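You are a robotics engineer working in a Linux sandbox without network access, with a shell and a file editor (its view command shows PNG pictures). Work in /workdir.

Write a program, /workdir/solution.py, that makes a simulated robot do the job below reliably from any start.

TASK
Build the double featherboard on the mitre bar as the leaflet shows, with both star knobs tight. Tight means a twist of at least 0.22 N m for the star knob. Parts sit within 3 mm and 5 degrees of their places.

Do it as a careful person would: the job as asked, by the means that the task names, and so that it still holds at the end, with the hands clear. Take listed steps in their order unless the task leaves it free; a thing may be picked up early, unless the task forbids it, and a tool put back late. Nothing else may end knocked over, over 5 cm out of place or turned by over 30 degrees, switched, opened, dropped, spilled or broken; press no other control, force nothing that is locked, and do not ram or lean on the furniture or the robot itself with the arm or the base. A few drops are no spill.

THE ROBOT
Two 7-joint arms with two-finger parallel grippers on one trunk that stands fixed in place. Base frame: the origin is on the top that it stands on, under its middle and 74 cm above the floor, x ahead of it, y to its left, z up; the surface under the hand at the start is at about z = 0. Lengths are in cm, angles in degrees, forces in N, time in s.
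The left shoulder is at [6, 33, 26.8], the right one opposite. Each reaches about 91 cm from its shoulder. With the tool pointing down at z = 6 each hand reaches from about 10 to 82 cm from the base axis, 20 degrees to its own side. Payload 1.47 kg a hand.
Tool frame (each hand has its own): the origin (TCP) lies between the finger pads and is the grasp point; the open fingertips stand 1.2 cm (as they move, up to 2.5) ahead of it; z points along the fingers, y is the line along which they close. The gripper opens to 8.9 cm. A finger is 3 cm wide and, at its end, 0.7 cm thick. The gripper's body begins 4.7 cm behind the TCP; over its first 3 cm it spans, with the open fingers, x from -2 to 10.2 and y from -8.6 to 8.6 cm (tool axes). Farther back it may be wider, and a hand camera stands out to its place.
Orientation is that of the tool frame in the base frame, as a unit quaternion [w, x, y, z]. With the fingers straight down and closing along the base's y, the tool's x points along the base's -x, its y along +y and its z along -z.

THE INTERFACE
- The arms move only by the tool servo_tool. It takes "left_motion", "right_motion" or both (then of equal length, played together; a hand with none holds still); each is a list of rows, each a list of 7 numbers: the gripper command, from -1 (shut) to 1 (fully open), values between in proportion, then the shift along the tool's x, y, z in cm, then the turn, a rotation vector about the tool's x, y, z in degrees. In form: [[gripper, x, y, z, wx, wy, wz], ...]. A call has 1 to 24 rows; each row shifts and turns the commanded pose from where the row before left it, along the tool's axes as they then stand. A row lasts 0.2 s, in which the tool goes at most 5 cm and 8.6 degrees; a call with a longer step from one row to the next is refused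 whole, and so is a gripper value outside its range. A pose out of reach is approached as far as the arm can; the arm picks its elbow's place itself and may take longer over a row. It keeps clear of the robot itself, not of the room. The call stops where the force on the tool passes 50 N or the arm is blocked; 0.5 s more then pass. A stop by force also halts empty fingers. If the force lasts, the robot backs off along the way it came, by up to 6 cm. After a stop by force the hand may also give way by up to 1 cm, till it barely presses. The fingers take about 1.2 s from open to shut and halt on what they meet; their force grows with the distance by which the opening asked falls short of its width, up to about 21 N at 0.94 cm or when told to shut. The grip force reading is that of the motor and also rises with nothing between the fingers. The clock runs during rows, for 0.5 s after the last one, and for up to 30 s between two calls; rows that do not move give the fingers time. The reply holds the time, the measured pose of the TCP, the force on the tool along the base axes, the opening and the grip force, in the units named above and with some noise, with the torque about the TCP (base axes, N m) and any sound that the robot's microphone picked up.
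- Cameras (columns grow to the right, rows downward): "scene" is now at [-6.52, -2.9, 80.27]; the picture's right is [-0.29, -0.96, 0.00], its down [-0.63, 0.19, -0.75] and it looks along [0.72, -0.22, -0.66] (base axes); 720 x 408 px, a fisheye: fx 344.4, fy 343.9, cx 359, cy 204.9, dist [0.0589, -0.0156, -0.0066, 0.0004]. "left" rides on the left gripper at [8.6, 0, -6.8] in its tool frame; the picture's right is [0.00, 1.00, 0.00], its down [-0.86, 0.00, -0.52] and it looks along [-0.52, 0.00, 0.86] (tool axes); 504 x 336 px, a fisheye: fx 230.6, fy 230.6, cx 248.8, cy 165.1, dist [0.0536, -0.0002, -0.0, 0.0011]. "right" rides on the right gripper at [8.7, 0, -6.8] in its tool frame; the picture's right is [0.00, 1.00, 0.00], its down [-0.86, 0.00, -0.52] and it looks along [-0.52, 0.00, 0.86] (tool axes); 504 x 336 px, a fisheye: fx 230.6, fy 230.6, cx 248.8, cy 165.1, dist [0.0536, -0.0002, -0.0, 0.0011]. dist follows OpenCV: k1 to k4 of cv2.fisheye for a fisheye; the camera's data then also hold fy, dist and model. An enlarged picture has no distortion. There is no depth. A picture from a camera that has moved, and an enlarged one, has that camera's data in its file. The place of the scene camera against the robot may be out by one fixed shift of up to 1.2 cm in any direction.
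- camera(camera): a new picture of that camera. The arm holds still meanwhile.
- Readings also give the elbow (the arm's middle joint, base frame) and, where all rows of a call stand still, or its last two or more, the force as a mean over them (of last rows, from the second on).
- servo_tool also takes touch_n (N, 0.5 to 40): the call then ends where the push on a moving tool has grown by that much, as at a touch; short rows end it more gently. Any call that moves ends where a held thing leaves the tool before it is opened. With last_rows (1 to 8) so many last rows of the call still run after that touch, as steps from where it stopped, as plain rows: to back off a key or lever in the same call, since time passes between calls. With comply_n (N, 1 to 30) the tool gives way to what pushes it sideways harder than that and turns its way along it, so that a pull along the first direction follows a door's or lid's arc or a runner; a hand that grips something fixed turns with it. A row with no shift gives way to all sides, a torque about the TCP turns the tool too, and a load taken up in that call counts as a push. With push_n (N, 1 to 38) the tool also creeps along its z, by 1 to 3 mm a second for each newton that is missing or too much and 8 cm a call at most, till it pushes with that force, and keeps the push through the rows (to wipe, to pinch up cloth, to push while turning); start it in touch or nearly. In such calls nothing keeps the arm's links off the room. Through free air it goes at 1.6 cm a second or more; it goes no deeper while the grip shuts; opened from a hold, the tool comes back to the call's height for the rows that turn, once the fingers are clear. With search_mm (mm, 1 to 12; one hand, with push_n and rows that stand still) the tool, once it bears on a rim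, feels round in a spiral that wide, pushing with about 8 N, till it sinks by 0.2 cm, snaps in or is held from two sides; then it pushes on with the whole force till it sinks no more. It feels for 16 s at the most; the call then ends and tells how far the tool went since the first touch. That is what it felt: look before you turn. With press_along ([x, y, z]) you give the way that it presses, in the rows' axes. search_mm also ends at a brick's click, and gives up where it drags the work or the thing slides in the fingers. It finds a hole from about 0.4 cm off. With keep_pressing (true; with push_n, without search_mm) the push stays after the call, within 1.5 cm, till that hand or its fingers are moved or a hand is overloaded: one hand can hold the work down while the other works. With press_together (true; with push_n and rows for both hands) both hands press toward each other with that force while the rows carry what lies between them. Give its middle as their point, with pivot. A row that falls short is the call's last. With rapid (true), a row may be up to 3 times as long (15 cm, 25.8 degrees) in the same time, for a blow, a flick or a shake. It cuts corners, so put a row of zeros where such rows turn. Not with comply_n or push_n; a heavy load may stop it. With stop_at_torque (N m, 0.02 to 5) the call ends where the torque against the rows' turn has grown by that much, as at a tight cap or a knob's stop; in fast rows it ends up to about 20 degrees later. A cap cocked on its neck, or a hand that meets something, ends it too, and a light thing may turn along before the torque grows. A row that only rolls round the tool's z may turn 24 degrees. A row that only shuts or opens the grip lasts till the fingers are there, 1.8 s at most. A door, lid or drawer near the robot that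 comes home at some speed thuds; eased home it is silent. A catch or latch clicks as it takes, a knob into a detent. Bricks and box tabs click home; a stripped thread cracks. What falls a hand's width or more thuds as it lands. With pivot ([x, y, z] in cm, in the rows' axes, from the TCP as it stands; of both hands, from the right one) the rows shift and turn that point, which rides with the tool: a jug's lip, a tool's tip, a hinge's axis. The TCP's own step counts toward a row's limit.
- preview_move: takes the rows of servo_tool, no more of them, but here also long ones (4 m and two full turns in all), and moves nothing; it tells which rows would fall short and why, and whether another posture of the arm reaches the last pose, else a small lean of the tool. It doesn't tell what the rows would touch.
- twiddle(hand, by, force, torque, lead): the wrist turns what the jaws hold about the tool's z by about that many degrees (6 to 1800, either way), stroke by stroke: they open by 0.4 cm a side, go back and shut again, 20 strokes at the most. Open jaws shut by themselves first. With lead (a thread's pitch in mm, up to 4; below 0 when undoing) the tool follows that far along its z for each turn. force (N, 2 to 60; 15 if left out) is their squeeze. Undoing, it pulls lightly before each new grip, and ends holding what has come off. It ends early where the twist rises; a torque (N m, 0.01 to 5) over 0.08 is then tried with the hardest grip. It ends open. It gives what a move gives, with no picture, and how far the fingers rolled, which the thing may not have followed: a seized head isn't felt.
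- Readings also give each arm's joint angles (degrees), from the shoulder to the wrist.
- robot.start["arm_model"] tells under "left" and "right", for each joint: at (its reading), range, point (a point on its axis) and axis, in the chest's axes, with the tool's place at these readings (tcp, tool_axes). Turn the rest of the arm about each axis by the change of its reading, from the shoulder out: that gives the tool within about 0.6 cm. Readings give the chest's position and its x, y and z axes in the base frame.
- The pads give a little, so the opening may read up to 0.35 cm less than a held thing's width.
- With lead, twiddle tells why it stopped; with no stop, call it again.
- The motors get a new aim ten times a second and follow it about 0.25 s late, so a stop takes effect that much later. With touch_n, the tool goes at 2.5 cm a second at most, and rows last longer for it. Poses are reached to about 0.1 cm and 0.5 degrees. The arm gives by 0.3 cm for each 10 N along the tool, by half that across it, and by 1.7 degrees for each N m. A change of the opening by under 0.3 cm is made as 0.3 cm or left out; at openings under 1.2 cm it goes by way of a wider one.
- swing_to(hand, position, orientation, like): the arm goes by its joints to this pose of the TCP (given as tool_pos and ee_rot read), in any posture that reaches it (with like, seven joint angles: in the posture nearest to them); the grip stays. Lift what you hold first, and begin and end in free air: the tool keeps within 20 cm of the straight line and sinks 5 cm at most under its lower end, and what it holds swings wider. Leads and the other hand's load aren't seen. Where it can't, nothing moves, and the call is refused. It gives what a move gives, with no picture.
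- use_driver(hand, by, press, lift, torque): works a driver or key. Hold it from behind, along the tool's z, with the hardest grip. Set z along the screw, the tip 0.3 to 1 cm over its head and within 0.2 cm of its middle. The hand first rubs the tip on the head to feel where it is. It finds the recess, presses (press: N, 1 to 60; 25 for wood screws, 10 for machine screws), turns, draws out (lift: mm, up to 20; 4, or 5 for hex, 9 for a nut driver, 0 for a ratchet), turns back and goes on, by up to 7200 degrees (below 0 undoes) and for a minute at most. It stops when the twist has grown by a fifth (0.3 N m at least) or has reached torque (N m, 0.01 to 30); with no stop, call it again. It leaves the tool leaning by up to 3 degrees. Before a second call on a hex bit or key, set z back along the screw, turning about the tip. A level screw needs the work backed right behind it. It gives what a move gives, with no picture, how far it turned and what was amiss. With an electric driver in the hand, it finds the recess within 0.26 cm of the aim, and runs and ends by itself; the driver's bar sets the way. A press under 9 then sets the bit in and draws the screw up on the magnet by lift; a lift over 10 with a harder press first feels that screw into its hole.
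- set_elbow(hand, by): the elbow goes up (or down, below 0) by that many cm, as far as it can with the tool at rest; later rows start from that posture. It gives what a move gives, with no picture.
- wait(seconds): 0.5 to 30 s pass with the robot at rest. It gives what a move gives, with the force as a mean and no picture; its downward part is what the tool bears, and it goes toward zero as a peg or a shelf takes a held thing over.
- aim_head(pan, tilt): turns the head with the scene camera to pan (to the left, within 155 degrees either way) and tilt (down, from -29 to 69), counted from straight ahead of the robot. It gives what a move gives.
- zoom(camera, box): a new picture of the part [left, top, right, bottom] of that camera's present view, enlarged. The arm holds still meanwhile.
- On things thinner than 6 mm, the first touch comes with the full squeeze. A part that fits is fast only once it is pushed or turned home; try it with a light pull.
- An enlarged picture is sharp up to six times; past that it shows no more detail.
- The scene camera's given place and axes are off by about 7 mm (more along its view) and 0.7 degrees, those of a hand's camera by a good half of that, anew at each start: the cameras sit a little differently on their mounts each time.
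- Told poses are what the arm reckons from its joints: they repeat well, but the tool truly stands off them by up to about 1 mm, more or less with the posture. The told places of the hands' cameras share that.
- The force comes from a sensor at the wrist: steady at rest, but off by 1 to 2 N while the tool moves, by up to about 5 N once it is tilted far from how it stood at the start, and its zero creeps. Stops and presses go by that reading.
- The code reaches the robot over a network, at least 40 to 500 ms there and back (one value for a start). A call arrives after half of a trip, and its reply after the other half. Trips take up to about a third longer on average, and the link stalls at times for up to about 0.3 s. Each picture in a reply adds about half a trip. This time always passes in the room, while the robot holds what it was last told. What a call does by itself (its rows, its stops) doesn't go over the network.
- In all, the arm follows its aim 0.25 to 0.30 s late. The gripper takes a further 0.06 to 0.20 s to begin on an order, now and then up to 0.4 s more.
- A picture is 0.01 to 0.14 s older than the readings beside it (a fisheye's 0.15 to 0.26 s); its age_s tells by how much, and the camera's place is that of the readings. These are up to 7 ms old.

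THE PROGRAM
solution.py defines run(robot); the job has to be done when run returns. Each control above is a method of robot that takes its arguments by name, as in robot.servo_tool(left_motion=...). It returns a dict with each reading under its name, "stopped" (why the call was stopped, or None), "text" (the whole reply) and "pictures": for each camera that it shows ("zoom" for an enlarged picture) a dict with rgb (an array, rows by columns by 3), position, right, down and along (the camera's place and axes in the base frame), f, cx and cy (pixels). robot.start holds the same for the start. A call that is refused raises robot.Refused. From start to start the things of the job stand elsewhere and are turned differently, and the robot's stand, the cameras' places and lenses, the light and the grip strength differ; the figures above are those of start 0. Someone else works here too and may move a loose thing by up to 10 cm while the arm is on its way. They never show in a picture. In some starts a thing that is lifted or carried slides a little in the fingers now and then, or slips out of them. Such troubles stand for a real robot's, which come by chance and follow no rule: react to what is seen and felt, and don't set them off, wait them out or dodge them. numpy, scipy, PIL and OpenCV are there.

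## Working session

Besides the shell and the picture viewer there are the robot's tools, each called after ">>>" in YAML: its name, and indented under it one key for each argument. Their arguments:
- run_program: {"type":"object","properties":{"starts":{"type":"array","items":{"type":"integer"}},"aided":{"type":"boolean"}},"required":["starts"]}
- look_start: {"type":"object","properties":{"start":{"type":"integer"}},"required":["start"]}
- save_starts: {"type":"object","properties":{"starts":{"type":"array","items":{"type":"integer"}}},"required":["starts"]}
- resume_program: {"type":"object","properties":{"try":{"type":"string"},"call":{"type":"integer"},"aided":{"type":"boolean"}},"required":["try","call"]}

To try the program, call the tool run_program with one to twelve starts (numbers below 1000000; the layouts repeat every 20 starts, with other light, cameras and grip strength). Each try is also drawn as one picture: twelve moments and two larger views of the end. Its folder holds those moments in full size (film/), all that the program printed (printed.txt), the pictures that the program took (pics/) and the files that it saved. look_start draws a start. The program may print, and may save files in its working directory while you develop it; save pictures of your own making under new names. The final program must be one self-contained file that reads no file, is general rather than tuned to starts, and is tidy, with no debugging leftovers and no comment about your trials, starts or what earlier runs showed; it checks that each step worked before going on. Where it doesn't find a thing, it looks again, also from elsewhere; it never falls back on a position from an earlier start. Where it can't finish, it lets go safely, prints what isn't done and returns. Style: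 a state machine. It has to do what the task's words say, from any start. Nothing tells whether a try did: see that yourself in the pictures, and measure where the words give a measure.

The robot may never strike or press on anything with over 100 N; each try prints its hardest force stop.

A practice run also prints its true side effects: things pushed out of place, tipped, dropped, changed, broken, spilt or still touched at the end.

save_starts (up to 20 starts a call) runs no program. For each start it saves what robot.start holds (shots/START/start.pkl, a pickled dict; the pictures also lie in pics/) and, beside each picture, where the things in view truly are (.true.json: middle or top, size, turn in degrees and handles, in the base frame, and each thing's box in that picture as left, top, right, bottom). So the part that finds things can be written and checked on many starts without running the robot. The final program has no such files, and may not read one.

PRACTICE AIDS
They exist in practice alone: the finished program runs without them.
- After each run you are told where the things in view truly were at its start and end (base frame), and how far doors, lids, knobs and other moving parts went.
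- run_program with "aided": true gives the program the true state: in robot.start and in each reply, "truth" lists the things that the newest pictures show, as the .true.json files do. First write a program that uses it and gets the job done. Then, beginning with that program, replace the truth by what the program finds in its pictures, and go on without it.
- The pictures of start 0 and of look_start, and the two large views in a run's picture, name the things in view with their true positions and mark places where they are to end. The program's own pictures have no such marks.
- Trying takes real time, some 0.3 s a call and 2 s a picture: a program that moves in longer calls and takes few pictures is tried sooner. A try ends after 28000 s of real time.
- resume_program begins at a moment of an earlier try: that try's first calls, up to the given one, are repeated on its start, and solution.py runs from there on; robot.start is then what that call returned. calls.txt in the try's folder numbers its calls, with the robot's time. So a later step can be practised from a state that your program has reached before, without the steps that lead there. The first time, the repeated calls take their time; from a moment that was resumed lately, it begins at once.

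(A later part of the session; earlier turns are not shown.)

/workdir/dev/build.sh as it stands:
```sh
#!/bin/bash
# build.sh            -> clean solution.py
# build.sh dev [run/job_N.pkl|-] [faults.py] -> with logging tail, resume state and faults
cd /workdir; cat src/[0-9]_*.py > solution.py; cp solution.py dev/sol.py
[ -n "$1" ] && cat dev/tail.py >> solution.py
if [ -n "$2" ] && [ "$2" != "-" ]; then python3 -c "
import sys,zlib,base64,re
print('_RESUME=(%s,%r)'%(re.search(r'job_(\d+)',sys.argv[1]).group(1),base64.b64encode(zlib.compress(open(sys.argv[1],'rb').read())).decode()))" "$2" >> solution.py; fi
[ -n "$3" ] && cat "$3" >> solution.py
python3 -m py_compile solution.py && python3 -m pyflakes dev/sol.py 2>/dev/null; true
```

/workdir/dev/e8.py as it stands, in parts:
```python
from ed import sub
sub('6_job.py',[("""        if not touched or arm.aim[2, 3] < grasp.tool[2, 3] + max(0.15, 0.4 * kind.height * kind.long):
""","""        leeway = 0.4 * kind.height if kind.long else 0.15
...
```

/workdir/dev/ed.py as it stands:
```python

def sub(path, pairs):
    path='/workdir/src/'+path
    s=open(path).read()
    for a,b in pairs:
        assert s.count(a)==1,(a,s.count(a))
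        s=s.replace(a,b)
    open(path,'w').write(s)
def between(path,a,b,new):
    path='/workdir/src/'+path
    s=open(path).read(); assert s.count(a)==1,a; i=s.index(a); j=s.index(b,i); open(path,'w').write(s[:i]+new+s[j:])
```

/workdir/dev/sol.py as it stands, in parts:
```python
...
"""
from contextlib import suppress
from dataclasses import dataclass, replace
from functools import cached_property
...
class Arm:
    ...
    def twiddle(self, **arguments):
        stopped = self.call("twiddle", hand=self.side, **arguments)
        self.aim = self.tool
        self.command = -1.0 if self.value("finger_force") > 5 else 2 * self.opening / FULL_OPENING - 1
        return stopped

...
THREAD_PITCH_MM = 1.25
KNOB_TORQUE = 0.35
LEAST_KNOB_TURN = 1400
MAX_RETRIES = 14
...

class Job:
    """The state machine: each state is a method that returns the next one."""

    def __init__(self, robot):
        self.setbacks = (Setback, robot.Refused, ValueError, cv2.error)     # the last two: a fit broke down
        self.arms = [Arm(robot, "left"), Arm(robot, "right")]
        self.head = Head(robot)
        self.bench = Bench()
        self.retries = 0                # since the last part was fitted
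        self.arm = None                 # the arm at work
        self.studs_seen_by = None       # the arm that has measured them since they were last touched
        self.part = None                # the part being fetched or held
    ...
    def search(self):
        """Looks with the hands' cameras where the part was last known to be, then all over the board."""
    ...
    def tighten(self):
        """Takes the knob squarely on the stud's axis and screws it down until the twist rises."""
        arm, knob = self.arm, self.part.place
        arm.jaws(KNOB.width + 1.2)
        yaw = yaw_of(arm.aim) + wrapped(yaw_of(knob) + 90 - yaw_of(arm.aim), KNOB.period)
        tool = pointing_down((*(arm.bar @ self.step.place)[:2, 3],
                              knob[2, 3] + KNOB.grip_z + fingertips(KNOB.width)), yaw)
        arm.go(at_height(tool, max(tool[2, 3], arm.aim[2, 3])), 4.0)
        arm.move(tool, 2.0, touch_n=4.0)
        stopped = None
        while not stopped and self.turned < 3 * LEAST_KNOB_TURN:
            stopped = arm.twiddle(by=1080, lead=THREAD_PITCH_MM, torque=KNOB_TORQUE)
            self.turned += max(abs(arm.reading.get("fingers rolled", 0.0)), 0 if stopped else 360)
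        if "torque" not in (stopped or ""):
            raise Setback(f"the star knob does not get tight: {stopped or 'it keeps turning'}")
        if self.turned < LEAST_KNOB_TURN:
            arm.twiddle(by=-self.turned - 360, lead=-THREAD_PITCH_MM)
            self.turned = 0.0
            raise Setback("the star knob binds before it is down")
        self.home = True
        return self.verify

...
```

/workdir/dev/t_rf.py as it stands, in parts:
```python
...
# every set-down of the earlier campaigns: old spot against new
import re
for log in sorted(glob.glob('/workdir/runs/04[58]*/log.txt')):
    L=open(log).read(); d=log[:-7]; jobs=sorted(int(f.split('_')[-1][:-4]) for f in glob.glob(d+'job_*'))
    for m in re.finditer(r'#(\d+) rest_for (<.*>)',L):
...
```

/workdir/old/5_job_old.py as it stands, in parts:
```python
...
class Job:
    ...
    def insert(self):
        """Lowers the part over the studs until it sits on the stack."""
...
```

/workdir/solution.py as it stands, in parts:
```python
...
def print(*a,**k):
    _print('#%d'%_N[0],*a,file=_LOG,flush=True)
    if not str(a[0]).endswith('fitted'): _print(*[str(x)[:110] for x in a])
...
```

```bash
cd /workdir; cat src/3_vision.py
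```

```text
# ---------------------------------------------------------------- seeing

def sample(image, uv):
    """The image at the pixel positions uv, of shape (rows, columns, 2); zero outside."""
    return cv2.remap(image, uv.astype(np.float32), None, cv2.INTER_LINEAR)


def edge_field(image, blur, floor):
    """Per pixel, the edge's doubled angle as a vector whose length nears 1 on a clear edge."""
    smooth = cv2.GaussianBlur(image, (0, 0), blur)
    gx = cv2.Sobel(smooth, cv2.CV_32F, 1, 0, scale=0.125)
    gy = cv2.Sobel(smooth, cv2.CV_32F, 0, 1, scale=0.125)
    energy = (gx * gx + gy * gy).sum(2)
    noise = max(floor ** 2, 4.0 * float(np.percentile(energy[::3, ::3], 35)))
    return np.dstack([(gx * gx - gy * gy).sum(2), (2 * gx * gy).sum(2)]) / (energy + noise)[..., None]


def doubled(directions):
    """The doubled angle of the normals of plane directions, as in edge_field."""
    x, y = np.moveaxis(unit(directions), -1, 0)
    return np.stack([y * y - x * x, -2 * x * y], -1)


class View:
    """A picture and the camera that took it; mount corrects the camera's told pose."""

    def __init__(self, picture, mount=np.eye(4)):
        self.picture = picture
        self.told = frame(np.array([picture[k] for k in ("right", "down", "along")]).T,
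                          picture["position"])
        self.pose = self.told @ mount
        self.fields = {}

    @cached_property
    def image(self):
        return np.log(self.picture["rgb"].astype(np.float32) + 15.0)

    @cached_property
    def smooth(self):
        return cv2.GaussianBlur(self.image, (0, 0), 0.9)

    def field(self, place, slack):
        """The edge field, blurred so that it forgives a miss of about slack at that place."""
        blur = max(1.3, round(2 * slack * float(self.scale(place[:3, 3]))) / 2)
        if blur not in self.fields:
            self.fields[blur] = edge_field(self.image, blur, 0.0104 / blur)
        return self.fields[blur]

    def pixels(self, local):
        """Where points, given in the camera's axes, show in the picture."""
        p = self.picture
        if "dist" in p:
            radius = np.maximum(np.hypot(local[..., 0], local[..., 1]), 1e-9)
            angle = np.minimum(np.arctan2(radius, local[..., 2]), 1.5)
            scale = angle * np.polyval([*p["dist"][::-1], 1.0], angle ** 2) / radius
        else:
            scale = 1.0 / np.maximum(local[..., 2], 1e-3)
        return local[..., :2] * scale[..., None] * (p["f"], p.get("fy", p["f"])) + (p["cx"], p["cy"])

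    def project(self, points):
        return self.pixels(apply(inverse(self.pose), points))

    def inside(self, uv, margin=3.0):
        size = np.array(self.picture["rgb"].shape[1::-1])
        return np.all((uv >= margin) & (uv <= size - 1 - margin), axis=-1)

    def scale(self, points):
        """Pixels per cm at these points."""
        return self.picture["f"] / np.linalg.norm(points - self.pose[:3, 3], axis=-1)

    def edges(self, kind, place):
        """A part's edges from here: points of the part, their pixels and their directions."""
        edges = kind.edges(apply(inverse(place), self.pose[:3, 3]))
        uv = self.project(apply(place, edges[:, :3]))
        along = self.project(apply(place, edges[:, :3] + 0.01 * edges[:, 3:])) - uv
        return edges[:, :3], uv, unit(along)


def outline_match(view, kind, place):
    """How well the picture's edges run along those of a part at this place, up to 1."""
    _, uv, along = view.edges(kind, place)
    seen = max(view.inside(uv).sum(), 0.7 * len(uv))
    return float((sample(view.field(place, 0.04), uv[None])[0] * doubled(along)).sum() / seen)


def tint_match(view, kind, place):
    """How far a part's face stands out from its surround in its own colour, about 1 if clearly."""
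    tints = []
    for points in (kind.face, kind.surround):
        uv = view.project(apply(place, points))
        uv = uv[view.inside(uv)]
        if len(uv) < 5:
            return 0.0
        tints.append(np.median(sample(view.smooth, uv[None])[0] @ kind.tint))
    return float(tints[0] - tints[1])


def nearest_edges(view, kind, place, reach):
    """Pairs the part's edges with the picture's within reach: points, pixels, normals, weights."""
    points, uv, along = view.edges(kind, place)
    scale = view.scale(apply(place, points))
    normal = along[:, ::-1] * (1, -1)
    span = max(2.5, reach * float(scale.mean()))
    offsets = np.arange(-np.ceil(span) - 1, np.ceil(span) + 1.25, 0.5)
    line = uv[:, None] + offsets[:, None] * normal[:, None]
    profile = sum(sample(view.smooth, line + side * along[:, None]) for side in (-1.5, 0.0, 1.5))
    slope = np.linalg.norm(profile[:, 2:] - profile[:, :-2], axis=2) / 3
    before, middle, after = slope[:, :-2], slope[:, 1:-1], slope[:, 2:]
    offsets = offsets[2:-2]
    merit = np.sqrt(middle) * np.exp(-1.5 * (offsets / span) ** 2)
    merit *= (middle >= before) & (middle > after)
    best = np.arange(len(uv)), merit.argmax(1)
    bend = np.minimum(before[best] - 2 * middle[best] + after[best], -1e-9)
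    found = offsets[best[1]] + 0.25 * np.clip((before[best] - after[best]) / bend, -1, 1)
    uv = uv + found[:, None] * normal
    weight = np.clip((sample(view.field(place, 0), uv[None])[0] * doubled(along)).sum(1), 0, 1) ** 2
    keep = view.inside(uv, span + 2) & (merit[best] > 0) & (weight > 0.05)
    return points[keep], uv[keep], (normal / scale[:, None])[keep], weight[keep]


def fit(views, kind, start, spread, reaches=(0.3, 0.15, 0.08, 0.05), mount_spread=(0,) * 6):
    """Fits a part's pose to the edges in the views.

    spread tells how far the pose may differ from start in each of its six ways (see
    nudged), mount_spread the same for the camera on its mount. Returns both corrections
    applied: the pose, and the mount's change.
    """
    spreads = np.array([*spread, *mount_spread], float)
    free = spreads > 0

    def poses(values):
        step = np.zeros(12)
        step[free] = values * spreads[free]
        return nudged(start, step[:6]), pose(step[6:9], step[9:])

    def misses(values, pairs):
        place, change = poses(values)
        return np.concatenate([
            ((view.pixels(apply(inverse(camera @ change) @ place, points)) - uv) * normal).sum(1)
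            for view, camera, (points, uv, normal, _) in zip(views, cameras, pairs)])

    cameras = [view.pose for view in views]
    values = np.zeros(free.sum())
    for reach in reaches:
        for _ in range(2):
            pairs = [nearest_edges(view, kind, poses(values)[0], reach) for view in views]
            weight = np.concatenate([pair[3] * 60 / max(len(pair[3]), 60) for pair in pairs])
            for _ in range(3):
                miss = misses(values, pairs)
                slopes = np.column_stack([(misses(values + 1e-3 * way, pairs) - miss) / 1e-3
                                          for way in np.eye(len(values))])
                trust = weight / (1 + (3 * miss / reach) ** 2) ** 2 / (0.4 * reach) ** 2
                values = values - np.linalg.solve(
                    (slopes.T * trust) @ slopes + np.eye(len(values)),
                    (slopes.T * trust) @ miss + values)
            for view, camera in zip(views, cameras):
                view.pose = camera @ poses(values)[1]
    return poses(values)


def spot(view, kind, z, box, least=0.4):
    """Likely poses of a part that lies level at height z within box (x0, y0, x1, y1)."""
    cell = 0.14 if kind.long else 0.1
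    half = int((kind.radius + 1.2) / cell)
    xs = np.arange(box[0] - half * cell, box[2] + (half + 1) * cell, cell)
    ys = np.arange(box[1] - half * cell, box[3] + (half + 1) * cell, cell)
    top = kind.face[0, 2]
    plane = np.stack([*np.meshgrid(xs, ys), np.full((len(ys), len(xs)), z + top)], -1)
    uv = view.project(plane)
    seen = cv2.erode(view.inside(uv).astype(np.uint8), np.ones((7, 7), np.uint8)) > 0
    if seen.sum() < 100:
        return []
    shrink = float(np.median(view.scale(plane[seen]))) * cell
    flat = sample(cv2.GaussianBlur(view.image, (0, 0), max(0.3, 0.4 * shrink)), uv)
    flat[~seen] = flat[seen].mean(0)
    edges = edge_field(flat, 1.0, 0.02) * seen[..., None]
    tint = flat @ np.array(kind.tint, np.float32)
    rim = kind.top[np.abs(kind.top[:, 2] - top) < 0.2]

    def stamp(points, values, turn):
        patch = np.zeros((2 * half + 1, 2 * half + 1, np.shape(values)[-1]), np.float32)
        column, row = (np.round(apply(turn, points)[:, :2] / cell).astype(int) + half).T
        np.add.at(patch, (row, column), np.asarray(values) / len(points))
        return patch

    best = np.full((len(ys) - 2 * half, len(xs) - 2 * half), -9.0, np.float32)
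    best_yaw = np.zeros_like(best)
    for yaw in np.arange(0, max(kind.period, 1), min(10.0, 20.0 / kind.radius)):
        turn = level(0, 0, 0, yaw)
        lines = stamp(rim[:, :3], doubled(apply(turn, rim[:, 3:])[:, :2]), turn)
        contrast = stamp(kind.face, [1.0], turn) - stamp(kind.surround, [1.0], turn)
        score = cv2.matchTemplate(edges, lines, cv2.TM_CCORR)
        score += 0.5 * np.clip(cv2.matchTemplate(tint, contrast, cv2.TM_CCORR), -0.6, 0.6)
        better = score > best
        best[better], best_yaw[better] = score[better], yaw
    places = []
    while len(places) < 4 and best.max() > least:
        row, column = np.unravel_index(best.argmax(), best.shape)
        places.append(level(xs[column + half], ys[row + half], z, best_yaw[row, column]))
        cv2.circle(best, (int(column), int(row)), int(1.2 / cell), -9.0, -1)
    return places


def box_round(place, margin):
    x, y = place[:2, 3]
    return x - margin, y - margin, x + margin, y + margin


def box_corners(box):
    return np.array([(x, y, BOARD_TOP + 1.0) for x in box[::2] for y in box[1::2]])


@dataclass(eq=False)
class Sighting:
    kind: Kind
    place: np.ndarray
    match: float
    tint: float = 0.0

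    @property
    def middle(self):
        return apply(self.place, self.kind.middle)

    @property
    def flat(self):
        return tilt_of(self.place) < 1

    @property
    def stand(self):
        """Outlines of what the part is laid out on, if it lies at the height for that."""
        laid_out = self.flat and abs(self.place[2, 3] - BOARD_TOP - self.kind.rests[0]) < 0.15
        return [apply(self.place, outline[:, :3]) for outline in self.kind.stand if laid_out]

    @property
    def telling_tint(self):
        """Whether its colour vouches for it; of the tilted parts, only for the red knobs."""
        return self.tint > 0.4 if self.flat else self.kind is KNOB and self.tint > 0.8

    @property
    def merit(self):
        usual = 0.1 * (self.flat and not self.kind.long) + 0.06 * bool(self.stand)
        return self.match + 0.5 * min(self.tint, 1.0) + usual

    def agrees_with(self, other):
        return (self.kind is other.kind and np.linalg.norm(self.middle - other.middle) < 0.6
                and abs(tilt_of(self.place) - tilt_of(other.place)) < 10)


def seem_apart(view, one, other):
    """How far apart two parts show in a view, in cm."""
    middles = np.array([one.middle, other.middle])
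    return float(np.linalg.norm(np.diff(view.project(middles), axis=0)) / view.scale(middles).mean())


def sightings(view, kind, box, heights, slack=0.1):
    """The parts of a kind that lie in box at one of the heights, the best first.

    slack is how far their height may seem to be off in this view.
    """
    found = []
    for z in heights:
        for place in spot(view, kind, z, box):
            tint = tint_match(view, kind, place)
            if tint > 0.15:
                spread = (0.5, 0.5, slack, 0, 0, 3.0 if kind.period else 0)
                place = fit([view], kind, place, spread, (0.3, 0.15, 0.08))[0]
                found.append(Sighting(kind, place, outline_match(view, kind, place), tint))
    return sorted((one for one in found if one.match > 0.55), key=lambda one: -one.merit)


def best_fit(view, kind, place, spread, slack):
    """The best fit of a part that may stand off place by about slack, to any side."""
    places = [fit([view], kind, shifted(place, (x, y, 0)), spread, (0.15, 0.08, 0.05, 0.04))[0]
              for x, y in product(np.arange(-slack, slack + 0.1, 0.2), repeat=2)]
    return max((Sighting(kind, place, outline_match(view, kind, place)) for place in places),
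               key=lambda one: one.match)


def aligned(view, kind, place, reach):
    """The part shifted level, by up to about reach, to where its edges match best."""
    middle = apply(place, kind.middle)
    ray, scale = middle - view.pose[:3, 3], float(view.scale(middle))
    steps = np.linspace(-reach, reach, 25)
    shifts = np.stack(np.meshgrid(steps, steps), -1).reshape(-1, 2)
    _, uv, along = view.edges(kind, place)
    some = slice(None, None, max(1, len(uv) // 100))
    field = sample(view.field(place, max(reach / 17, 0.03)), uv[some] + scale * shifts[:, None])
    scores = (field * doubled(along[some])).sum(2).mean(1)
    across = view.pose[:3, :2] @ shifts[scores.argmax()]
    return Sighting(kind, shifted(place, across - ray * across[2] / ray[2]), scores.max())


def strays(view, kind, box, height, floor_under):
    """Like sightings, but for parts that have fallen to about that height and may lie tilted."""
    found = []
    eye = view.pose[:3, 3]
    for lead in spot(view, kind, height, box, least=0.3):
        tint = tint_match(view, kind, lead)
        if tint < 0.4 and height == BOARD_TOP:
            continue
        ray = apply(lead, kind.middle + kind.height / 2 * UP) - eye
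        guesses = []
        for turn in resting_turns(kind, lead) if tint > 0.4 else [level(0, 0, 0, yaw_of(lead))]:
            lying = min(floor_under(eye + ray), height) - kind.lowest(turn)
            z = height - 0.3 if height > STUD_TIP - 0.1 else lying
            middle = eye + ray * (z + apply(turn, kind.middle)[2] - eye[2]) / ray[2]
            guesses.append(aligned(view, kind, shifted(turn, middle - apply(turn, kind.middle)), 1.2))
        for guess in sorted(guesses, key=lambda guess: -guess.match)[:6]:
            place = resting_place([view], kind, guess.place, floor_under)
            if not kind.long or place[:3, 2] @ unit(ray) < -0.3:    # edge on, any straight line matches
                found.append(Sighting(kind, place, outline_match(view, kind, place), tint))
    return [one for one in found if one.match > (0.55 if one.telling_tint else 0.7)]


def resting_turns(kind, lead):
    """The ways in which a fallen part may be turned; a long one about as lead shows it."""
    if kind.long:
        return [level(0, 0, 0, yaw_of(lead)) @ pose(turn=(pitch, roll, 0))
                for pitch in (-24, -16, -8, 0, 8, 16, 24) for roll in range(-45, 46, 15)]
    return [level(0, 0, 0, yaw) @ pose(turn=(0, tilt, 0)) for tilt in kind.tilts
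            for yaw in np.arange(0, 360 if tilt % 180 else max(kind.period, 1), 15)]


def distinct(view, found):
    """The best of each group of sightings that show the same thing."""
    best = []
    for one in sorted(found, key=lambda one: -one.merit):
        if all(seem_apart(view, one, other) > min(one.kind.radius, other.kind.radius, 4.0)
               for other in best):
            best.append(one)
    return best


def likeliest(found, place):
    """Of the sightings that are about as good as the best, the one nearest to place."""
    best = max(one.merit for one in found)
    return min((one for one in found if one.merit > best - 0.15), key=lambda one: apart(one.place, place))


def zoom_box(lens, camera, points):
    """The part of a camera's wide view that holds the points; lens is any such view."""
    uv = lens.pixels(apply(inverse(camera), points))
    size = np.array(lens.picture["rgb"].shape[1::-1])
    low = np.clip(uv.min(0), 0, size - 30)
    high = np.clip(uv.max(0), low + 30, size)
    return [int(value) for value in (*low, *high)]


def mount_from(views, bars):
    """The camera mount's correction and the bar's pose that agree best with single-view fits."""
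    def poses(values):
        return pose(values[:3], values[3:6]), level(*values[6:8], BOARD_TOP, values[8])

    def misses(values):
        mount, bar = poses(values)
        return np.concatenate([0.05 * values[:6]] + [
            (apply(inverse(view.told @ mount) @ bar, BAR.hull[::8])
             - apply(inverse(view.pose) @ seen, BAR.hull[::8])).ravel()
            for view, seen in zip(views, bars)])

    start = [0] * 6 + [*bars[0][:2, 3], yaw_of(bars[0])]
    return poses(least_squares(misses, start, loss="soft_l1", f_scale=0.05).x)


def resting_heights(kind, place, floor_under):
    """The heights at which a part may lie level about there: on what is below, or as it was laid out."""
    middle = apply(place, kind.middle)
    floors = {floor_under(middle + (x, y, 0)) for x, y in product((-1.5, 0, 1.5), repeat=2)}
    return floors | {BOARD_TOP + kind.rests[0]} if floor_under(middle) == BOARD_TOP else floors


def resting_place(views, kind, guess, floor_under):
    """A loose part's pose; if it is nearly level and at a usual height, the last view settles it."""
    spin = 2.0 if kind.period else 0
    sway = 1.0 if tilt_of(guess) < 1 else 4.0
    free = fit(views, kind, guess, (0.3, 0.3, 0.3, sway, sway, max(spin, sway - 1)))[0]
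    rest = min(resting_heights(kind, free, floor_under), key=lambda z: abs(z - free[2, 3]))
    if tilt_of(free) > (1.5 if kind.long else 10) or abs(free[2, 3] - rest) > 0.35:
        return free
    flat = level(*free[:2, 3], rest, yaw_of(free))
    return fit(views[-1:], kind, flat, (0.2, 0.2, 0, 0, 0, spin), (0.2, 0.1, 0.05))[0]


def close_place(far, near, part, floor_under):
    """Where a part lies that was sighted in the far view, which tells its height and tilt poorly."""
    kind, eye = part.kind, far.pose[:3, 3]
    turn = level(0, 0, 0, yaw_of(part.place))
    guesses = [part]
    for z in resting_heights(kind, part.place, floor_under):
        middle = eye + (part.middle - eye) * (z + kind.middle[2] - eye[2]) / (part.middle[2] - eye[2])
        guess = Sighting(kind, shifted(turn, middle - apply(turn, kind.middle)), 0.0)
        if abs(middle[2] - part.middle[2]) < 2.0 and not guess.agrees_with(part):
            guesses.append(guess)
    places = [resting_place([far, near], kind, guess.place, floor_under) for guess in guesses]
    return max((Sighting(kind, place, outline_match(near, kind, place)) for place in places),
               key=lambda one: one.merit)


def fitted_place(view, kind, place, slack):
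    """How a part shows that should be at this place on the stack; a knob may be turned and higher."""
    if kind is KNOB:
        guesses = [aligned(view, kind, place @ level(0, 0, z, yaw), max(slack, 0.25))
                   for z in (0, 0.25, 0.5, 0.75) for yaw in range(0, 60, 5)]
        place = max(guesses, key=lambda guess: guess.match).place
        slack = 0.0
    return best_fit(view, kind, place, (0.08, 0.08, 0.05, 0, 0, 2 if kind.period else 0), slack)


def held_place(view, kind, grip, way, slack):
    """Where a part sits in the fingers, though it may have swung from grip or slid along way.

    All poses are in the tool's frame here. One view does not tell depth well, so the part
    may have shifted along the tool's x by about slack only.
    """
    edges = kind.edges(apply(inverse(grip), view.pose[:3, 3]))
    edges = edges[::max(1, len(edges) // 150)]
    field = view.field(grip, 0.03)
    slides = np.outer(sorted(np.arange(-2.0, 2.01, 0.04), key=abs), way)
    to_camera = inverse(view.pose)
    guesses = []
    for swing in (0, -2, 2, -4, 4, -7, 7, -10, 10, -14, 14, -20, 20, -28, 28):
        swung = turned_about(apply(grip, kind.middle), (0, swing, 0)) @ grip
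        local = apply(to_camera, apply(swung, edges[:, :3])[None] + slides[:, None])
        uv = view.pixels(local)
        along = view.pixels(local + 0.01 * edges[:, 3:] @ (to_camera @ swung)[:3, :3].T) - uv
        score = (sample(field, uv) * doubled(along)).sum(2).mean(1)
        guesses.append((score.max(), shifted(swung, slides[score.argmax()])))
    starts = [grip] + [start for _, start in sorted(guesses, key=lambda guess: -guess[0])[:3]]
    spread = (slack, 0.1, 0.1, 1.0, 1.0, 1.0 if kind.period else 0)
    places = [fit([view], kind, start, spread, (0.12, 0.07, 0.04))[0] for start in starts]
    matches = [outline_match(view, kind, place) for place in places]
    best = 0 if matches[0] > max(matches) - 0.06 else int(np.argmax(matches))
    return Sighting(kind, places[best], matches[best])
```

```bash
cd /workdir/dev; python3 - <<'EOF'
from ed import sub
sub('1_geometry.py',[('from contextlib import suppress\n','import re\nfrom contextlib import suppress\n')])
sub('6_job.py',[
('KNOB_TORQUE = 0.35\n','KNOB_TORQUE = 0.5\nLEAST_KNOB_TORQUE = 0.35    # will do where the fingers slip first\n'),
('''

class Job:
''','''

def twist_at(stopped):
    """The torque at which the screwing of a knob ended, as far as the reason for the stop tells."""
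    told = re.search(r"([\\d.]+) N m", stopped)
    return float(told[1]) if told else KNOB_TORQUE if "torque" in stopped else 0.0


class Job:
'''),
('''        stopped = None
        while not stopped and self.turned < 3 * LEAST_KNOB_TURN:
            stopped = arm.twiddle(by=1080, lead=THREAD_PITCH_MM, torque=KNOB_TORQUE)
''','''        stopped = None
        while not stopped and self.turned < 3 * LEAST_KNOB_TURN:
            stopped = arm.twiddle(by=1080, lead=THREAD_PITCH_MM, torque=KNOB_TORQUE)
'''),
('''        if "torque" not in (stopped or ""):
''','''        if not stopped or twist_at(stopped) < LEAST_KNOB_TORQUE:
'''),
])
EOF
cd ..; dev/build.sh; awk 'length>110' solution.py | wc -l; python3 - <<'EOF'
import sys; sys.path.insert(0,'/workdir/dev')
import sol
for s in ("the twist at the wrist rose to the torque asked for","it turns too hard, or the strokes slip, at about 1.17 N m","it turns too hard, or the strokes slip, at about 0.12 N m","the grip shut on nothing"): print(sol.twist_at(s))
EOF
cp solution.py old/solution_clean_v4.py; diff old/solution_clean_v3.py solution.py
```

```text
0
0.5
1.17
0.12
0.0
7a8
> import re
1303c1304,1305
< KNOB_TORQUE = 0.35
---
> KNOB_TORQUE = 0.5
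> LEAST_KNOB_TORQUE = 0.35    # will do where the fingers slip first
1316a1319,1324
> def twist_at(stopped):
>     """The torque at which the screwing of a knob ended, as far as the reason for the stop tells."""
>     told = re.search(r"([\d.]+) N m", stopped)
>     return float(told[1]) if told else KNOB_TORQUE if "torque" in stopped else 0.0
> 
> 
1749c1757
<         if "torque" not in (stopped or ""):
---
>         if not stopped or twist_at(stopped) < LEAST_KNOB_TORQUE:
```

```bash
cd /workdir/dev; python3 - <<'EOF'
from ed import sub
sub('6_job.py',[('r"([\\d.]+) N m"','r"(\\d[\\d.]*) N m\\b"')])
EOF
cd ..; dev/build.sh; grep -n "re.search" solution.py; python3 - <<'EOF'
import sys; sys.path.insert(0,'/workdir/dev')
import sol
for s in ("the twist at the wrist rose to the torque asked for","it turns too hard, or the strokes slip, at about 1.17 N m","50 N more","the grip shut on nothing"): print(sol.twist_at(s))
EOF
cp solution.py old/solution_clean_v4.py
```

```text
1321:    told = re.search(r"(\d[\d.]*) N m\b", stopped)
0.5
1.17
0.0
0.0
```

>>> run_program:
  starts: [8600,8603,8605,8608,8614,8616,8602,8606,8609,8611,8613,8618]

```text
start 8600: the program ran to its end; ended at 958 s after 380 calls; force stops 0; side effects: none; picture: runs/069_start8600/film.png
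truly, at the start (base frame, cm): walnut comb middle [41.8, 26.3, 2.8], turned -86.0 degrees; maple comb middle [41.7, -22.9, 2.8], turned -93.0 degrees; clamp strap middle [40.5, 2.0, 3.2], turned -90.0 degrees; spacer middle [31.5, 22.0, 3.1], turned -90.0 degrees; thick washer middle [25.0, 22.0, 3.3], turned -90.0 degrees; spacer middle [31.5, 28.0, 3.1], turned -90.0 degrees; thick washer middle [25.0, 28.0, 3.3], turned -90.0 degrees; star knob middle [29.5, -18.0, 3.4], turned -90.0 degrees; star knob middle [29.5, -25.5, 3.4], turned -90.0 degrees; featherboard leaflet middle [63.6, 7.9, 13.3], turned -88.0 degrees; featherboard kit board middle [34.5, 2.0, 1.8], turned -90.0 degrees; mitre bar middle [28.5, 2.0, 6.1], turned -90.0 degrees
truly, at the end (base frame, cm): walnut comb middle [29.7, 1.3, 3.7], turned -89.0 degrees; maple comb middle [29.7, 1.3, 7.5], turned -89.0 degrees; clamp strap middle [28.5, 2.1, 8.7], turned -89.0 degrees; spacer middle [28.5, -2.5, 5.6], turned -89.0 degrees; thick washer middle [28.6, -2.5, 9.2], turned -89.0 degrees; spacer middle [28.4, 6.5, 5.6], turned -89.0 degrees; thick washer middle [28.4, 6.5, 9.2], turned -113.0 degrees; star knob middle [28.4, 6.5, 10.8], turned 93.0 degrees; star knob middle [28.6, -2.5, 10.8], turned 92.0 degrees; mitre bar middle [28.5, 2.0, 6.1], turned -89.0 degrees; featherboard kit board middle [34.5, 2.0, 1.8], turned -90.0 degrees; featherboard leaflet middle [63.6, 7.9, 13.3], turned -88.0 degrees
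walnut comb fitted
spacer fitted
spacer fitted
maple comb fitted
clamp strap fitted
thick washer fitted
thick washer fitted
star knob fitted
star knob fitted
the featherboard is built

start 8603: the program ran to its end; ended at 933 s after 377 calls; force stops 0; side effects: none; picture: runs/069_start8603/film.png
truly, at the start (base frame, cm): walnut comb middle [41.7, 31.3, 2.8], turned -86.0 degrees; maple comb middle [41.7, -17.8, 2.8], turned -93.0 degrees; clamp strap middle [40.5, 7.0, 3.2], turned -90.0 degrees; spacer middle [31.5, 27.0, 3.1], turned -90.0 degrees; thick washer middle [25.0, 27.0, 3.3], turned -90.0 degrees; spacer middle [31.5, 33.0, 3.1], turned -90.0 degrees; thick washer middle [25.0, 33.0, 3.3], turned -90.0 degrees; star knob middle [29.5, -13.0, 3.4], turned -90.0 degrees; star knob middle [29.5, -20.5, 3.4], turned -90.0 degrees; featherboard leaflet middle [62.8, 8.6, 13.3], turned -90.0 degrees; featherboard kit board middle [34.5, 7.0, 1.8], turned -90.0 degrees; mitre bar middle [28.5, 7.0, 6.1], turned -90.0 degrees
truly, at the end (base frame, cm): walnut comb middle [29.7, 6.2, 3.7], turned -89.0 degrees; maple comb middle [29.7, 6.1, 7.5], turned -89.0 degrees; clamp strap middle [28.4, 7.0, 8.7], turned -89.0 degrees; spacer middle [28.6, 2.5, 5.6], turned -89.0 degrees; thick washer middle [28.6, 2.5, 9.2], turned -109.0 degrees; spacer middle [28.5, 11.5, 5.6], turned -89.0 degrees; thick washer middle [28.4, 11.5, 9.2], turned -65.0 degrees; star knob middle [28.4, 11.5, 10.8], turned 96.0 degrees; star knob middle [28.6, 2.5, 10.8], turned 91.0 degrees; mitre bar middle [28.5, 7.0, 6.1], turned -89.0 degrees; featherboard kit board middle [34.5, 7.0, 1.8], turned -90.0 degrees; featherboard leaflet middle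 [62.8, 8.6, 13.3], turned -90.0 degrees
walnut comb fitted
spacer fitted
spacer fitted
maple comb fitted
clamp strap fitted
thick washer fitted
thick washer fitted
star knob fitted
star knob fitted
the featherboard is built

start 8605: the program ran to its end; ended at 888 s after 405 calls; force stops 0; side effects: none; picture: runs/069_start8605/film.png
truly, at the start (base frame, cm): walnut comb middle [41.8, 26.3, 2.8], turned -86.0 degrees; maple comb middle [41.7, -22.9, 2.8], turned -93.0 degrees; clamp strap middle [40.5, 2.0, 3.2], turned -90.0 degrees; spacer middle [31.5, 22.0, 3.1], turned -90.0 degrees; thick washer middle [25.0, 22.0, 3.3], turned -90.0 degrees; spacer middle [31.5, 28.0, 3.1], turned -90.0 degrees; thick washer middle [25.0, 28.0, 3.3], turned -90.0 degrees; star knob middle [29.5, -18.0, 3.4], turned -90.0 degrees; star knob middle [29.5, -25.5, 3.4], turned -90.0 degrees; featherboard leaflet middle [63.5, 0.5, 13.3], turned -92.0 degrees; featherboard kit board middle [34.5, 2.0, 1.8], turned -90.0 degrees; mitre bar middle [28.5, 2.0, 6.1], turned -90.0 degrees
truly, at the end (base frame, cm): walnut comb middle [29.7, 1.2, 3.7], turned -89.0 degrees; maple comb middle [29.7, 1.1, 7.5], turned -89.0 degrees; clamp strap middle [28.4, 2.0, 8.7], turned -89.0 degrees; spacer middle [28.5, -2.5, 5.6], turned -90.0 degrees; thick washer middle [28.6, -2.5, 9.2], turned -88.0 degrees; spacer middle [28.4, 6.5, 5.6], turned -89.0 degrees; thick washer middle [28.4, 6.4, 9.2], turned -108.0 degrees; star knob middle [28.4, 6.5, 10.8], turned 95.0 degrees; star knob middle [28.6, -2.5, 10.8], turned 92.0 degrees; mitre bar middle [28.5, 2.0, 6.1], turned -89.0 degrees; featherboard kit board middle [34.5, 2.0, 1.8], turned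 -90.0 degrees; featherboard leaflet middle [63.5, 0.5, 13.3], turned -92.0 degrees
walnut comb fitted
spacer fitted
spacer fitted
maple comb fitted
the clamp strap slipped in the fingers or out of them
clamp strap fitted
thick washer fitted
thick washer fitted
star knob fitted
star knob fitted
the featherboard is built

start 8608: the program ran to its end; ended at 915 s after 371 calls; force stops 0; side effects: none; picture: runs/069_start8608/film.png
truly, at the start (base frame, cm): walnut comb middle [41.7, 16.3, 2.8], turned -86.0 degrees; maple comb middle [41.7, -32.8, 2.8], turned -93.0 degrees; clamp strap middle [40.5, -8.0, 3.2], turned -90.0 degrees; spacer middle [31.5, 12.0, 3.1], turned -90.0 degrees; thick washer middle [25.0, 12.0, 3.3], turned -90.0 degrees; spacer middle [31.5, 18.0, 3.1], turned -90.0 degrees; thick washer middle [25.0, 18.0, 3.3], turned -90.0 degrees; star knob middle [29.5, -28.0, 3.4], turned -90.0 degrees; star knob middle [29.5, -35.5, 3.4], turned -90.0 degrees; featherboard kit board middle [34.5, -8.0, 1.8], turned -90.0 degrees; mitre bar middle [28.5, -8.0, 6.1], turned -90.0 degrees; featherboard leaflet middle [63.1, -6.7, 13.3], turned -86.0 degrees
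truly, at the end (base frame, cm): walnut comb middle [29.7, -8.7, 3.7], turned -89.0 degrees; maple comb middle [29.7, -8.8, 7.5], turned -89.0 degrees; clamp strap middle [28.5, -8.0, 8.7], turned -89.0 degrees; spacer middle [28.6, -12.5, 5.6], turned -89.0 degrees; thick washer middle [28.6, -12.5, 9.2], turned -87.0 degrees; spacer middle [28.5, -3.5, 5.6], turned -89.0 degrees; thick washer middle [28.4, -3.6, 9.2], turned -89.0 degrees; star knob middle [28.4, -3.5, 10.8], turned 96.0 degrees; star knob middle [28.6, -12.5, 10.8], turned 93.0 degrees; mitre bar middle [28.5, -8.0, 6.1], turned -89.0 degrees; featherboard kit board middle [34.5, -8.0, 1.8], turned -90.0 degrees; featherboard leaflet middle [63.1, -6.7, 13.3], turned -86.0 degrees
walnut comb fitted
spacer fitted
spacer fitted
maple comb fitted
clamp strap fitted
thick washer fitted
thick washer fitted
star knob fitted
star knob fitted
the featherboard is built

start 8614: the program ran to its end; ended at 832 s after 373 calls; force stops 0; side effects: none; picture: runs/069_start8614/film.png
truly, at the start (base frame, cm): walnut comb middle [41.7, 11.3, 2.8], turned -86.0 degrees; maple comb middle [41.7, -37.8, 2.8], turned -93.0 degrees; clamp strap middle [40.5, -13.0, 3.2], turned -90.0 degrees; spacer middle [31.5, 7.0, 3.1], turned -90.0 degrees; thick washer middle [25.0, 7.0, 3.3], turned -90.0 degrees; spacer middle [31.5, 13.0, 3.1], turned -90.0 degrees; thick washer middle [25.0, 13.0, 3.3], turned -90.0 degrees; star knob middle [29.5, -33.0, 3.4], turned -90.0 degrees; star knob middle [29.5, -40.5, 3.4], turned -90.0 degrees; featherboard kit board middle [34.5, -13.0, 1.8], turned -90.0 degrees; mitre bar middle [28.5, -13.0, 6.1], turned -90.0 degrees; featherboard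 leaflet middle [63.4, -14.9, 13.3], turned -92.0 degrees
truly, at the end (base frame, cm): walnut comb middle [29.7, -13.7, 3.7], turned -89.0 degrees; maple comb middle [29.7, -13.7, 7.5], turned -89.0 degrees; clamp strap middle [28.5, -13.0, 8.7], turned -89.0 degrees; spacer middle [28.6, -17.5, 5.6], turned -89.0 degrees; thick washer middle [28.6, -17.5, 9.2], turned -90.0 degrees; spacer middle [28.5, -8.5, 5.6], turned -89.0 degrees; thick washer middle [28.4, -8.6, 9.2], turned -89.0 degrees; star knob middle [28.4, -8.5, 10.8], turned 94.0 degrees; star knob middle [28.6, -17.5, 10.8], turned 93.0 degrees; mitre bar middle [28.5, -13.0, 6.1], turned -89.0 degrees; featherboard kit board middle [34.5, -13.0, 1.8], turned -90.0 degrees; featherboard leaflet middle [63.4, -14.9, 13.3], turned -92.0 degrees
walnut comb fitted
spacer fitted
spacer fitted
maple comb fitted
clamp strap fitted
thick washer fitted
thick washer fitted
star knob fitted
star knob fitted
the featherboard is built

start 8616: the program ran to its end; ended at 957 s after 376 calls; force stops 0; side effects: none; picture: runs/069_start8616/film.png
truly, at the start (base frame, cm): walnut comb middle [41.7, 16.3, 2.8], turned -86.0 degrees; maple comb middle [41.7, -32.8, 2.8], turned -93.0 degrees; clamp strap middle [40.5, -8.0, 3.2], turned -90.0 degrees; spacer middle [31.5, 12.0, 3.1], turned -90.0 degrees; thick washer middle [25.0, 12.0, 3.3], turned -90.0 degrees; spacer middle [31.5, 18.0, 3.1], turned -90.0 degrees; thick washer middle [25.0, 18.0, 3.3], turned -90.0 degrees; star knob middle [29.5, -28.0, 3.4], turned -90.0 degrees; star knob middle [29.5, -35.5, 3.4], turned -90.0 degrees; mitre bar middle [28.5, -8.0, 6.1], turned -90.0 degrees; featherboard kit board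 middle [34.5, -8.0, 1.8], turned -90.0 degrees; featherboard leaflet middle [63.1, -10.7, 13.3], turned -92.0 degrees
truly, at the end (base frame, cm): walnut comb middle [29.7, -8.7, 3.7], turned -89.0 degrees; maple comb middle [29.7, -8.7, 7.5], turned -89.0 degrees; clamp strap middle [28.5, -7.9, 8.7], turned -89.0 degrees; spacer middle [28.6, -12.4, 5.6], turned -89.0 degrees; thick washer middle [28.6, -12.4, 9.2], turned -99.0 degrees; spacer middle [28.5, -3.4, 5.6], turned -90.0 degrees; thick washer middle [28.4, -3.4, 9.2], turned -89.0 degrees; star knob middle [28.4, -3.4, 10.8], turned 94.0 degrees; star knob middle [28.6, -12.4, 10.8], turned 93.0 degrees; mitre bar middle [28.5, -7.9, 6.1], turned -89.0 degrees; featherboard kit board middle [34.5, -8.0, 1.8], turned -90.0 degrees; featherboard leaflet middle [63.1, -10.7, 13.3], turned -92.0 degrees
walnut comb fitted
spacer fitted
spacer fitted
maple comb fitted
clamp strap fitted
thick washer fitted
thick washer fitted
star knob fitted
star knob fitted
the featherboard is built

start 8602: the program ran to its end; ended at 855 s after 392 calls; force stops 0; side effects: none; picture: runs/069_start8602/film.png
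truly, at the start (base frame, cm): walnut comb middle [41.8, 21.3, 2.8], turned -86.0 degrees; maple comb middle [41.7, -27.9, 2.8], turned -93.0 degrees; clamp strap middle [40.5, -3.0, 3.2], turned -90.0 degrees; spacer middle [31.5, 17.0, 3.1], turned -90.0 degrees; thick washer middle [25.0, 17.0, 3.3], turned -90.0 degrees; spacer middle [31.5, 23.0, 3.1], turned -90.0 degrees; thick washer middle [25.0, 23.0, 3.3], turned -90.0 degrees; star knob middle [29.5, -23.0, 3.4], turned -90.0 degrees; star knob middle [29.5, -30.5, 3.4], turned -90.0 degrees; featherboard leaflet middle [62.9, -11.4, 13.3], turned -91.0 degrees; featherboard kit board middle [34.5, -3.0, 1.8], turned -90.0 degrees; mitre bar middle [28.5, -3.0, 6.1], turned -90.0 degrees
truly, at the end (base frame, cm): walnut comb middle [29.7, -3.8, 3.7], turned -89.0 degrees; maple comb middle [29.6, -3.8, 7.5], turned -89.0 degrees; clamp strap middle [28.5, -3.0, 8.7], turned -89.0 degrees; spacer middle [28.6, -7.6, 5.6], turned -89.0 degrees; thick washer middle [28.6, -7.5, 9.2], turned -92.0 degrees; spacer middle [28.4, 1.5, 5.6], turned -90.0 degrees; thick washer middle [28.4, 1.4, 9.2], turned -94.0 degrees; star knob middle [28.4, 1.4, 10.8], turned 95.0 degrees; star knob middle [28.6, -7.6, 10.8], turned 93.0 degrees; mitre bar middle [28.5, -3.1, 6.1], turned -89.0 degrees; featherboard kit board middle [34.5, -3.0, 1.8], turned -90.0 degrees; featherboard leaflet middle [62.9, -11.4, 13.3], turned -91.0 degrees
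walnut comb fitted
spacer fitted
spacer fitted
the maple comb does not lie as it seemed
the maple comb has moved
maple comb fitted
clamp strap fitted
thick washer fitted
thick washer fitted
star knob fitted
star knob fitted
the featherboard is built

start 8606: the program ran to its end; ended at 832 s after 375 calls; force stops 0; side effects: none; picture: runs/069_start8606/film.png
truly, at the start (base frame, cm): walnut comb middle [41.7, 21.3, 2.8], turned -86.0 degrees; maple comb middle [41.7, -27.8, 2.8], turned -93.0 degrees; clamp strap middle [40.5, -3.0, 3.2], turned -90.0 degrees; spacer middle [31.5, 17.0, 3.1], turned -90.0 degrees; thick washer middle [25.0, 17.0, 3.3], turned -90.0 degrees; spacer middle [31.5, 23.0, 3.1], turned -90.0 degrees; thick washer middle [25.0, 23.0, 3.3], turned -90.0 degrees; star knob middle [29.5, -23.0, 3.4], turned -90.0 degrees; star knob middle [29.5, -30.5, 3.4], turned -90.0 degrees; mitre bar middle [28.5, -3.0, 6.1], turned -90.0 degrees; featherboard kit board middle [34.5, -3.0, 1.8], turned -90.0 degrees; featherboard leaflet middle [63.3, 4.0, 13.3], turned -93.0 degrees
truly, at the end (base frame, cm): walnut comb middle [29.7, -3.7, 3.7], turned -89.0 degrees; maple comb middle [29.7, -3.7, 7.5], turned -89.0 degrees; clamp strap middle [28.5, -2.9, 8.7], turned -89.0 degrees; spacer middle [28.5, -7.4, 5.6], turned -89.0 degrees; thick washer middle [28.6, -7.5, 9.2], turned -88.0 degrees; spacer middle [28.4, 1.6, 5.6], turned -89.0 degrees; thick washer middle [28.4, 1.5, 9.2], turned -89.0 degrees; star knob middle [28.4, 1.6, 10.8], turned 95.0 degrees; star knob middle [28.6, -7.4, 10.8], turned 91.0 degrees; mitre bar middle [28.5, -2.9, 6.1], turned -89.0 degrees; featherboard kit board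 middle [34.5, -3.0, 1.8], turned -90.0 degrees; featherboard leaflet middle [63.3, 4.0, 13.3], turned -93.0 degrees
walnut comb fitted
spacer fitted
spacer fitted
maple comb fitted
clamp strap fitted
thick washer fitted
thick washer fitted
star knob fitted
star knob fitted
the featherboard is built

start 8609: the program ran to its end; ended at 872 s after 373 calls; force stops 0; side effects: none; picture: runs/069_start8609/film.png
truly, at the start (base frame, cm): walnut comb middle [41.8, 21.3, 2.8], turned -86.0 degrees; maple comb middle [41.7, -27.9, 2.8], turned -93.0 degrees; clamp strap middle [40.5, -3.0, 3.2], turned -90.0 degrees; spacer middle [31.5, 17.0, 3.1], turned -90.0 degrees; thick washer middle [25.0, 17.0, 3.3], turned -90.0 degrees; spacer middle [31.5, 23.0, 3.1], turned -90.0 degrees; thick washer middle [25.0, 23.0, 3.3], turned -90.0 degrees; star knob middle [29.5, -23.0, 3.4], turned -90.0 degrees; star knob middle [29.5, -30.5, 3.4], turned -90.0 degrees; mitre bar middle [28.5, -3.0, 6.1], turned -90.0 degrees; featherboard kit board middle [34.5, -3.0, 1.8], turned -90.0 degrees; featherboard leaflet middle [63.6, -2.5, 13.3], turned -89.0 degrees
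truly, at the end (base frame, cm): walnut comb middle [29.7, -3.8, 3.7], turned -89.0 degrees; maple comb middle [29.6, -3.8, 7.5], turned -89.0 degrees; clamp strap middle [28.4, -3.1, 8.7], turned -89.0 degrees; spacer middle [28.6, -7.5, 5.6], turned -64.0 degrees; thick washer middle [28.5, -7.6, 9.2], turned -89.0 degrees; spacer middle [28.4, 1.5, 5.6], turned -89.0 degrees; thick washer middle [28.4, 1.4, 9.2], turned -89.0 degrees; star knob middle [28.4, 1.4, 10.8], turned 95.0 degrees; star knob middle [28.6, -7.6, 10.8], turned 93.0 degrees; mitre bar middle [28.5, -3.1, 6.1], turned -89.0 degrees; featherboard kit board middle [34.5, -3.0, 1.8], turned -90.0 degrees; featherboard leaflet middle [63.6, -2.5, 13.3], turned -89.0 degrees
walnut comb fitted
spacer fitted
spacer fitted
maple comb fitted
clamp strap fitted
thick washer fitted
thick washer fitted
star knob fitted
star knob fitted
the featherboard is built

start 8611: the program ran to its end; ended at 1131 s after 581 calls; force stops 0; side effects: none; picture: runs/069_start8611/film.png
truly, at the start (base frame, cm): walnut comb middle [41.8, 21.3, 2.8], turned -86.0 degrees; maple comb middle [41.7, -27.9, 2.8], turned -93.0 degrees; clamp strap middle [40.5, -3.0, 3.2], turned -90.0 degrees; spacer middle [31.5, 17.0, 3.1], turned -90.0 degrees; thick washer middle [25.0, 17.0, 3.3], turned -90.0 degrees; spacer middle [31.5, 23.0, 3.1], turned -90.0 degrees; thick washer middle [25.0, 23.0, 3.3], turned -90.0 degrees; star knob middle [29.5, -23.0, 3.4], turned -90.0 degrees; star knob middle [29.5, -30.5, 3.4], turned -90.0 degrees; mitre bar middle [28.5, -3.0, 6.1], turned -90.0 degrees; featherboard kit board middle [34.5, -3.0, 1.8], turned -90.0 degrees; featherboard leaflet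 middle [63.3, -0.6, 13.3], turned -92.0 degrees
truly, at the end (base frame, cm): walnut comb middle [29.7, -3.6, 3.7], turned -89.0 degrees; maple comb middle [29.6, -3.7, 7.5], turned -89.0 degrees; clamp strap middle [28.4, -2.9, 8.7], turned -89.0 degrees; spacer middle [28.5, -7.3, 5.6], turned -52.0 degrees; thick washer middle [28.6, -7.4, 9.2], turned -105.0 degrees; spacer middle [28.4, 1.6, 5.6], turned -114.0 degrees; thick washer middle [28.4, 1.6, 9.2], turned -90.0 degrees; star knob middle [28.4, 1.6, 10.8], turned 94.0 degrees; star knob middle [28.6, -7.4, 10.8], turned 92.0 degrees; mitre bar middle [28.5, -2.9, 6.1], turned -89.0 degrees; featherboard kit board middle [34.5, -3.0, 1.8], turned -90.0 degrees; featherboard leaflet middle [63.3, -0.6, 13.3], turned -92.0 degrees
walnut comb fitted
the spacer slipped in the fingers or out of them
the spacer has moved
the spacer has to be stood up
spacer fitted
the spacer slipped in the fingers or out of them
the spacer does not lie as it seemed
the spacer does not lie as it seemed
the spacer does not lie as it seemed
the spacer is no longer where it was
the spacer is no longer where it was
no loose spacer is in sight
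spacer fitted
maple comb fitted
clamp strap fitted
thick washer fitted
thick washer fitted
star knob fitted
star knob fitted
the featherboard is built

start 8613: the program ran to its end; ended at 870 s after 384 calls; force stops 0; side effects: none; picture: runs/069_start8613/film.png
truly, at the start (base frame, cm): walnut comb middle [41.8, 21.3, 2.8], turned -86.0 degrees; maple comb middle [41.7, -27.9, 2.8], turned -93.0 degrees; clamp strap middle [40.5, -3.0, 3.2], turned -90.0 degrees; spacer middle [31.5, 17.0, 3.1], turned -90.0 degrees; thick washer middle [25.0, 17.0, 3.3], turned -90.0 degrees; spacer middle [31.5, 23.0, 3.1], turned -90.0 degrees; thick washer middle [25.0, 23.0, 3.3], turned -90.0 degrees; star knob middle [29.5, -23.0, 3.4], turned -90.0 degrees; star knob middle [29.5, -30.5, 3.4], turned -90.0 degrees; mitre bar middle [28.5, -3.0, 6.1], turned -90.0 degrees; featherboard kit board middle [34.5, -3.0, 1.8], turned -90.0 degrees; featherboard leaflet middle [62.8, -4.6, 13.3], turned -91.0 degrees
truly, at the end (base frame, cm): walnut comb middle [29.7, -3.9, 3.7], turned -89.0 degrees; maple comb middle [29.7, -3.8, 7.5], turned -89.0 degrees; clamp strap middle [28.5, -3.1, 8.7], turned -89.0 degrees; spacer middle [28.6, -7.5, 5.6], turned -89.0 degrees; thick washer middle [28.6, -7.6, 9.2], turned -89.0 degrees; spacer middle [28.5, 1.5, 5.6], turned -102.0 degrees; thick washer middle [28.4, 1.4, 9.2], turned -89.0 degrees; star knob middle [28.4, 1.4, 10.8], turned 96.0 degrees; star knob middle [28.6, -7.6, 10.8], turned 93.0 degrees; mitre bar middle [28.5, -3.1, 6.1], turned -89.0 degrees; featherboard kit board middle [34.5, -3.0, 1.8], turned -90.0 degrees; featherboard leaflet middle [62.8, -4.6, 13.3], turned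 -91.0 degrees
walnut comb fitted
spacer fitted
spacer fitted
the maple comb does not lie as it seemed
the maple comb has moved
maple comb fitted
clamp strap fitted
thick washer fitted
thick washer fitted
star knob fitted
star knob fitted
the featherboard is built

start 8618: the program ran to its end; ended at 840 s after 375 calls; force stops 0; side effects: none; picture: runs/069_start8618/film.png
truly, at the start (base frame, cm): walnut comb middle [41.7, 21.3, 2.8], turned -86.0 degrees; maple comb middle [41.7, -27.8, 2.8], turned -93.0 degrees; clamp strap middle [40.5, -3.0, 3.2], turned -90.0 degrees; spacer middle [31.5, 17.0, 3.1], turned -90.0 degrees; thick washer middle [25.0, 17.0, 3.3], turned -90.0 degrees; spacer middle [31.5, 23.0, 3.1], turned -90.0 degrees; thick washer middle [25.0, 23.0, 3.3], turned -90.0 degrees; star knob middle [29.5, -23.0, 3.4], turned -90.0 degrees; star knob middle [29.5, -30.5, 3.4], turned -90.0 degrees; mitre bar middle [28.5, -3.0, 6.1], turned -90.0 degrees; featherboard kit board middle [34.5, -3.0, 1.8], turned -90.0 degrees; featherboard leaflet middle [63.2, -4.9, 13.3], turned -92.0 degrees
truly, at the end (base frame, cm): walnut comb middle [29.7, -3.8, 3.7], turned -90.0 degrees; maple comb middle [29.7, -3.8, 7.5], turned -90.0 degrees; clamp strap middle [28.4, -3.1, 8.7], turned -90.0 degrees; spacer middle [28.5, -7.5, 5.6], turned -90.0 degrees; thick washer middle [28.5, -7.5, 9.2], turned -86.0 degrees; spacer middle [28.5, 1.5, 5.6], turned -91.0 degrees; thick washer middle [28.4, 1.5, 9.2], turned -91.0 degrees; star knob middle [28.5, 1.5, 10.8], turned 98.0 degrees; star knob middle [28.5, -7.5, 10.8], turned 80.0 degrees; mitre bar middle [28.5, -3.0, 6.1], turned -90.0 degrees; featherboard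 kit board middle [34.5, -3.0, 1.8], turned -90.0 degrees; featherboard leaflet middle [63.2, -4.9, 13.3], turned -92.0 degrees
walnut comb fitted
spacer fitted
spacer fitted
maple comb fitted
clamp strap fitted
thick washer fitted
thick washer fitted
star knob fitted
star knob fitted
the featherboard is built
```

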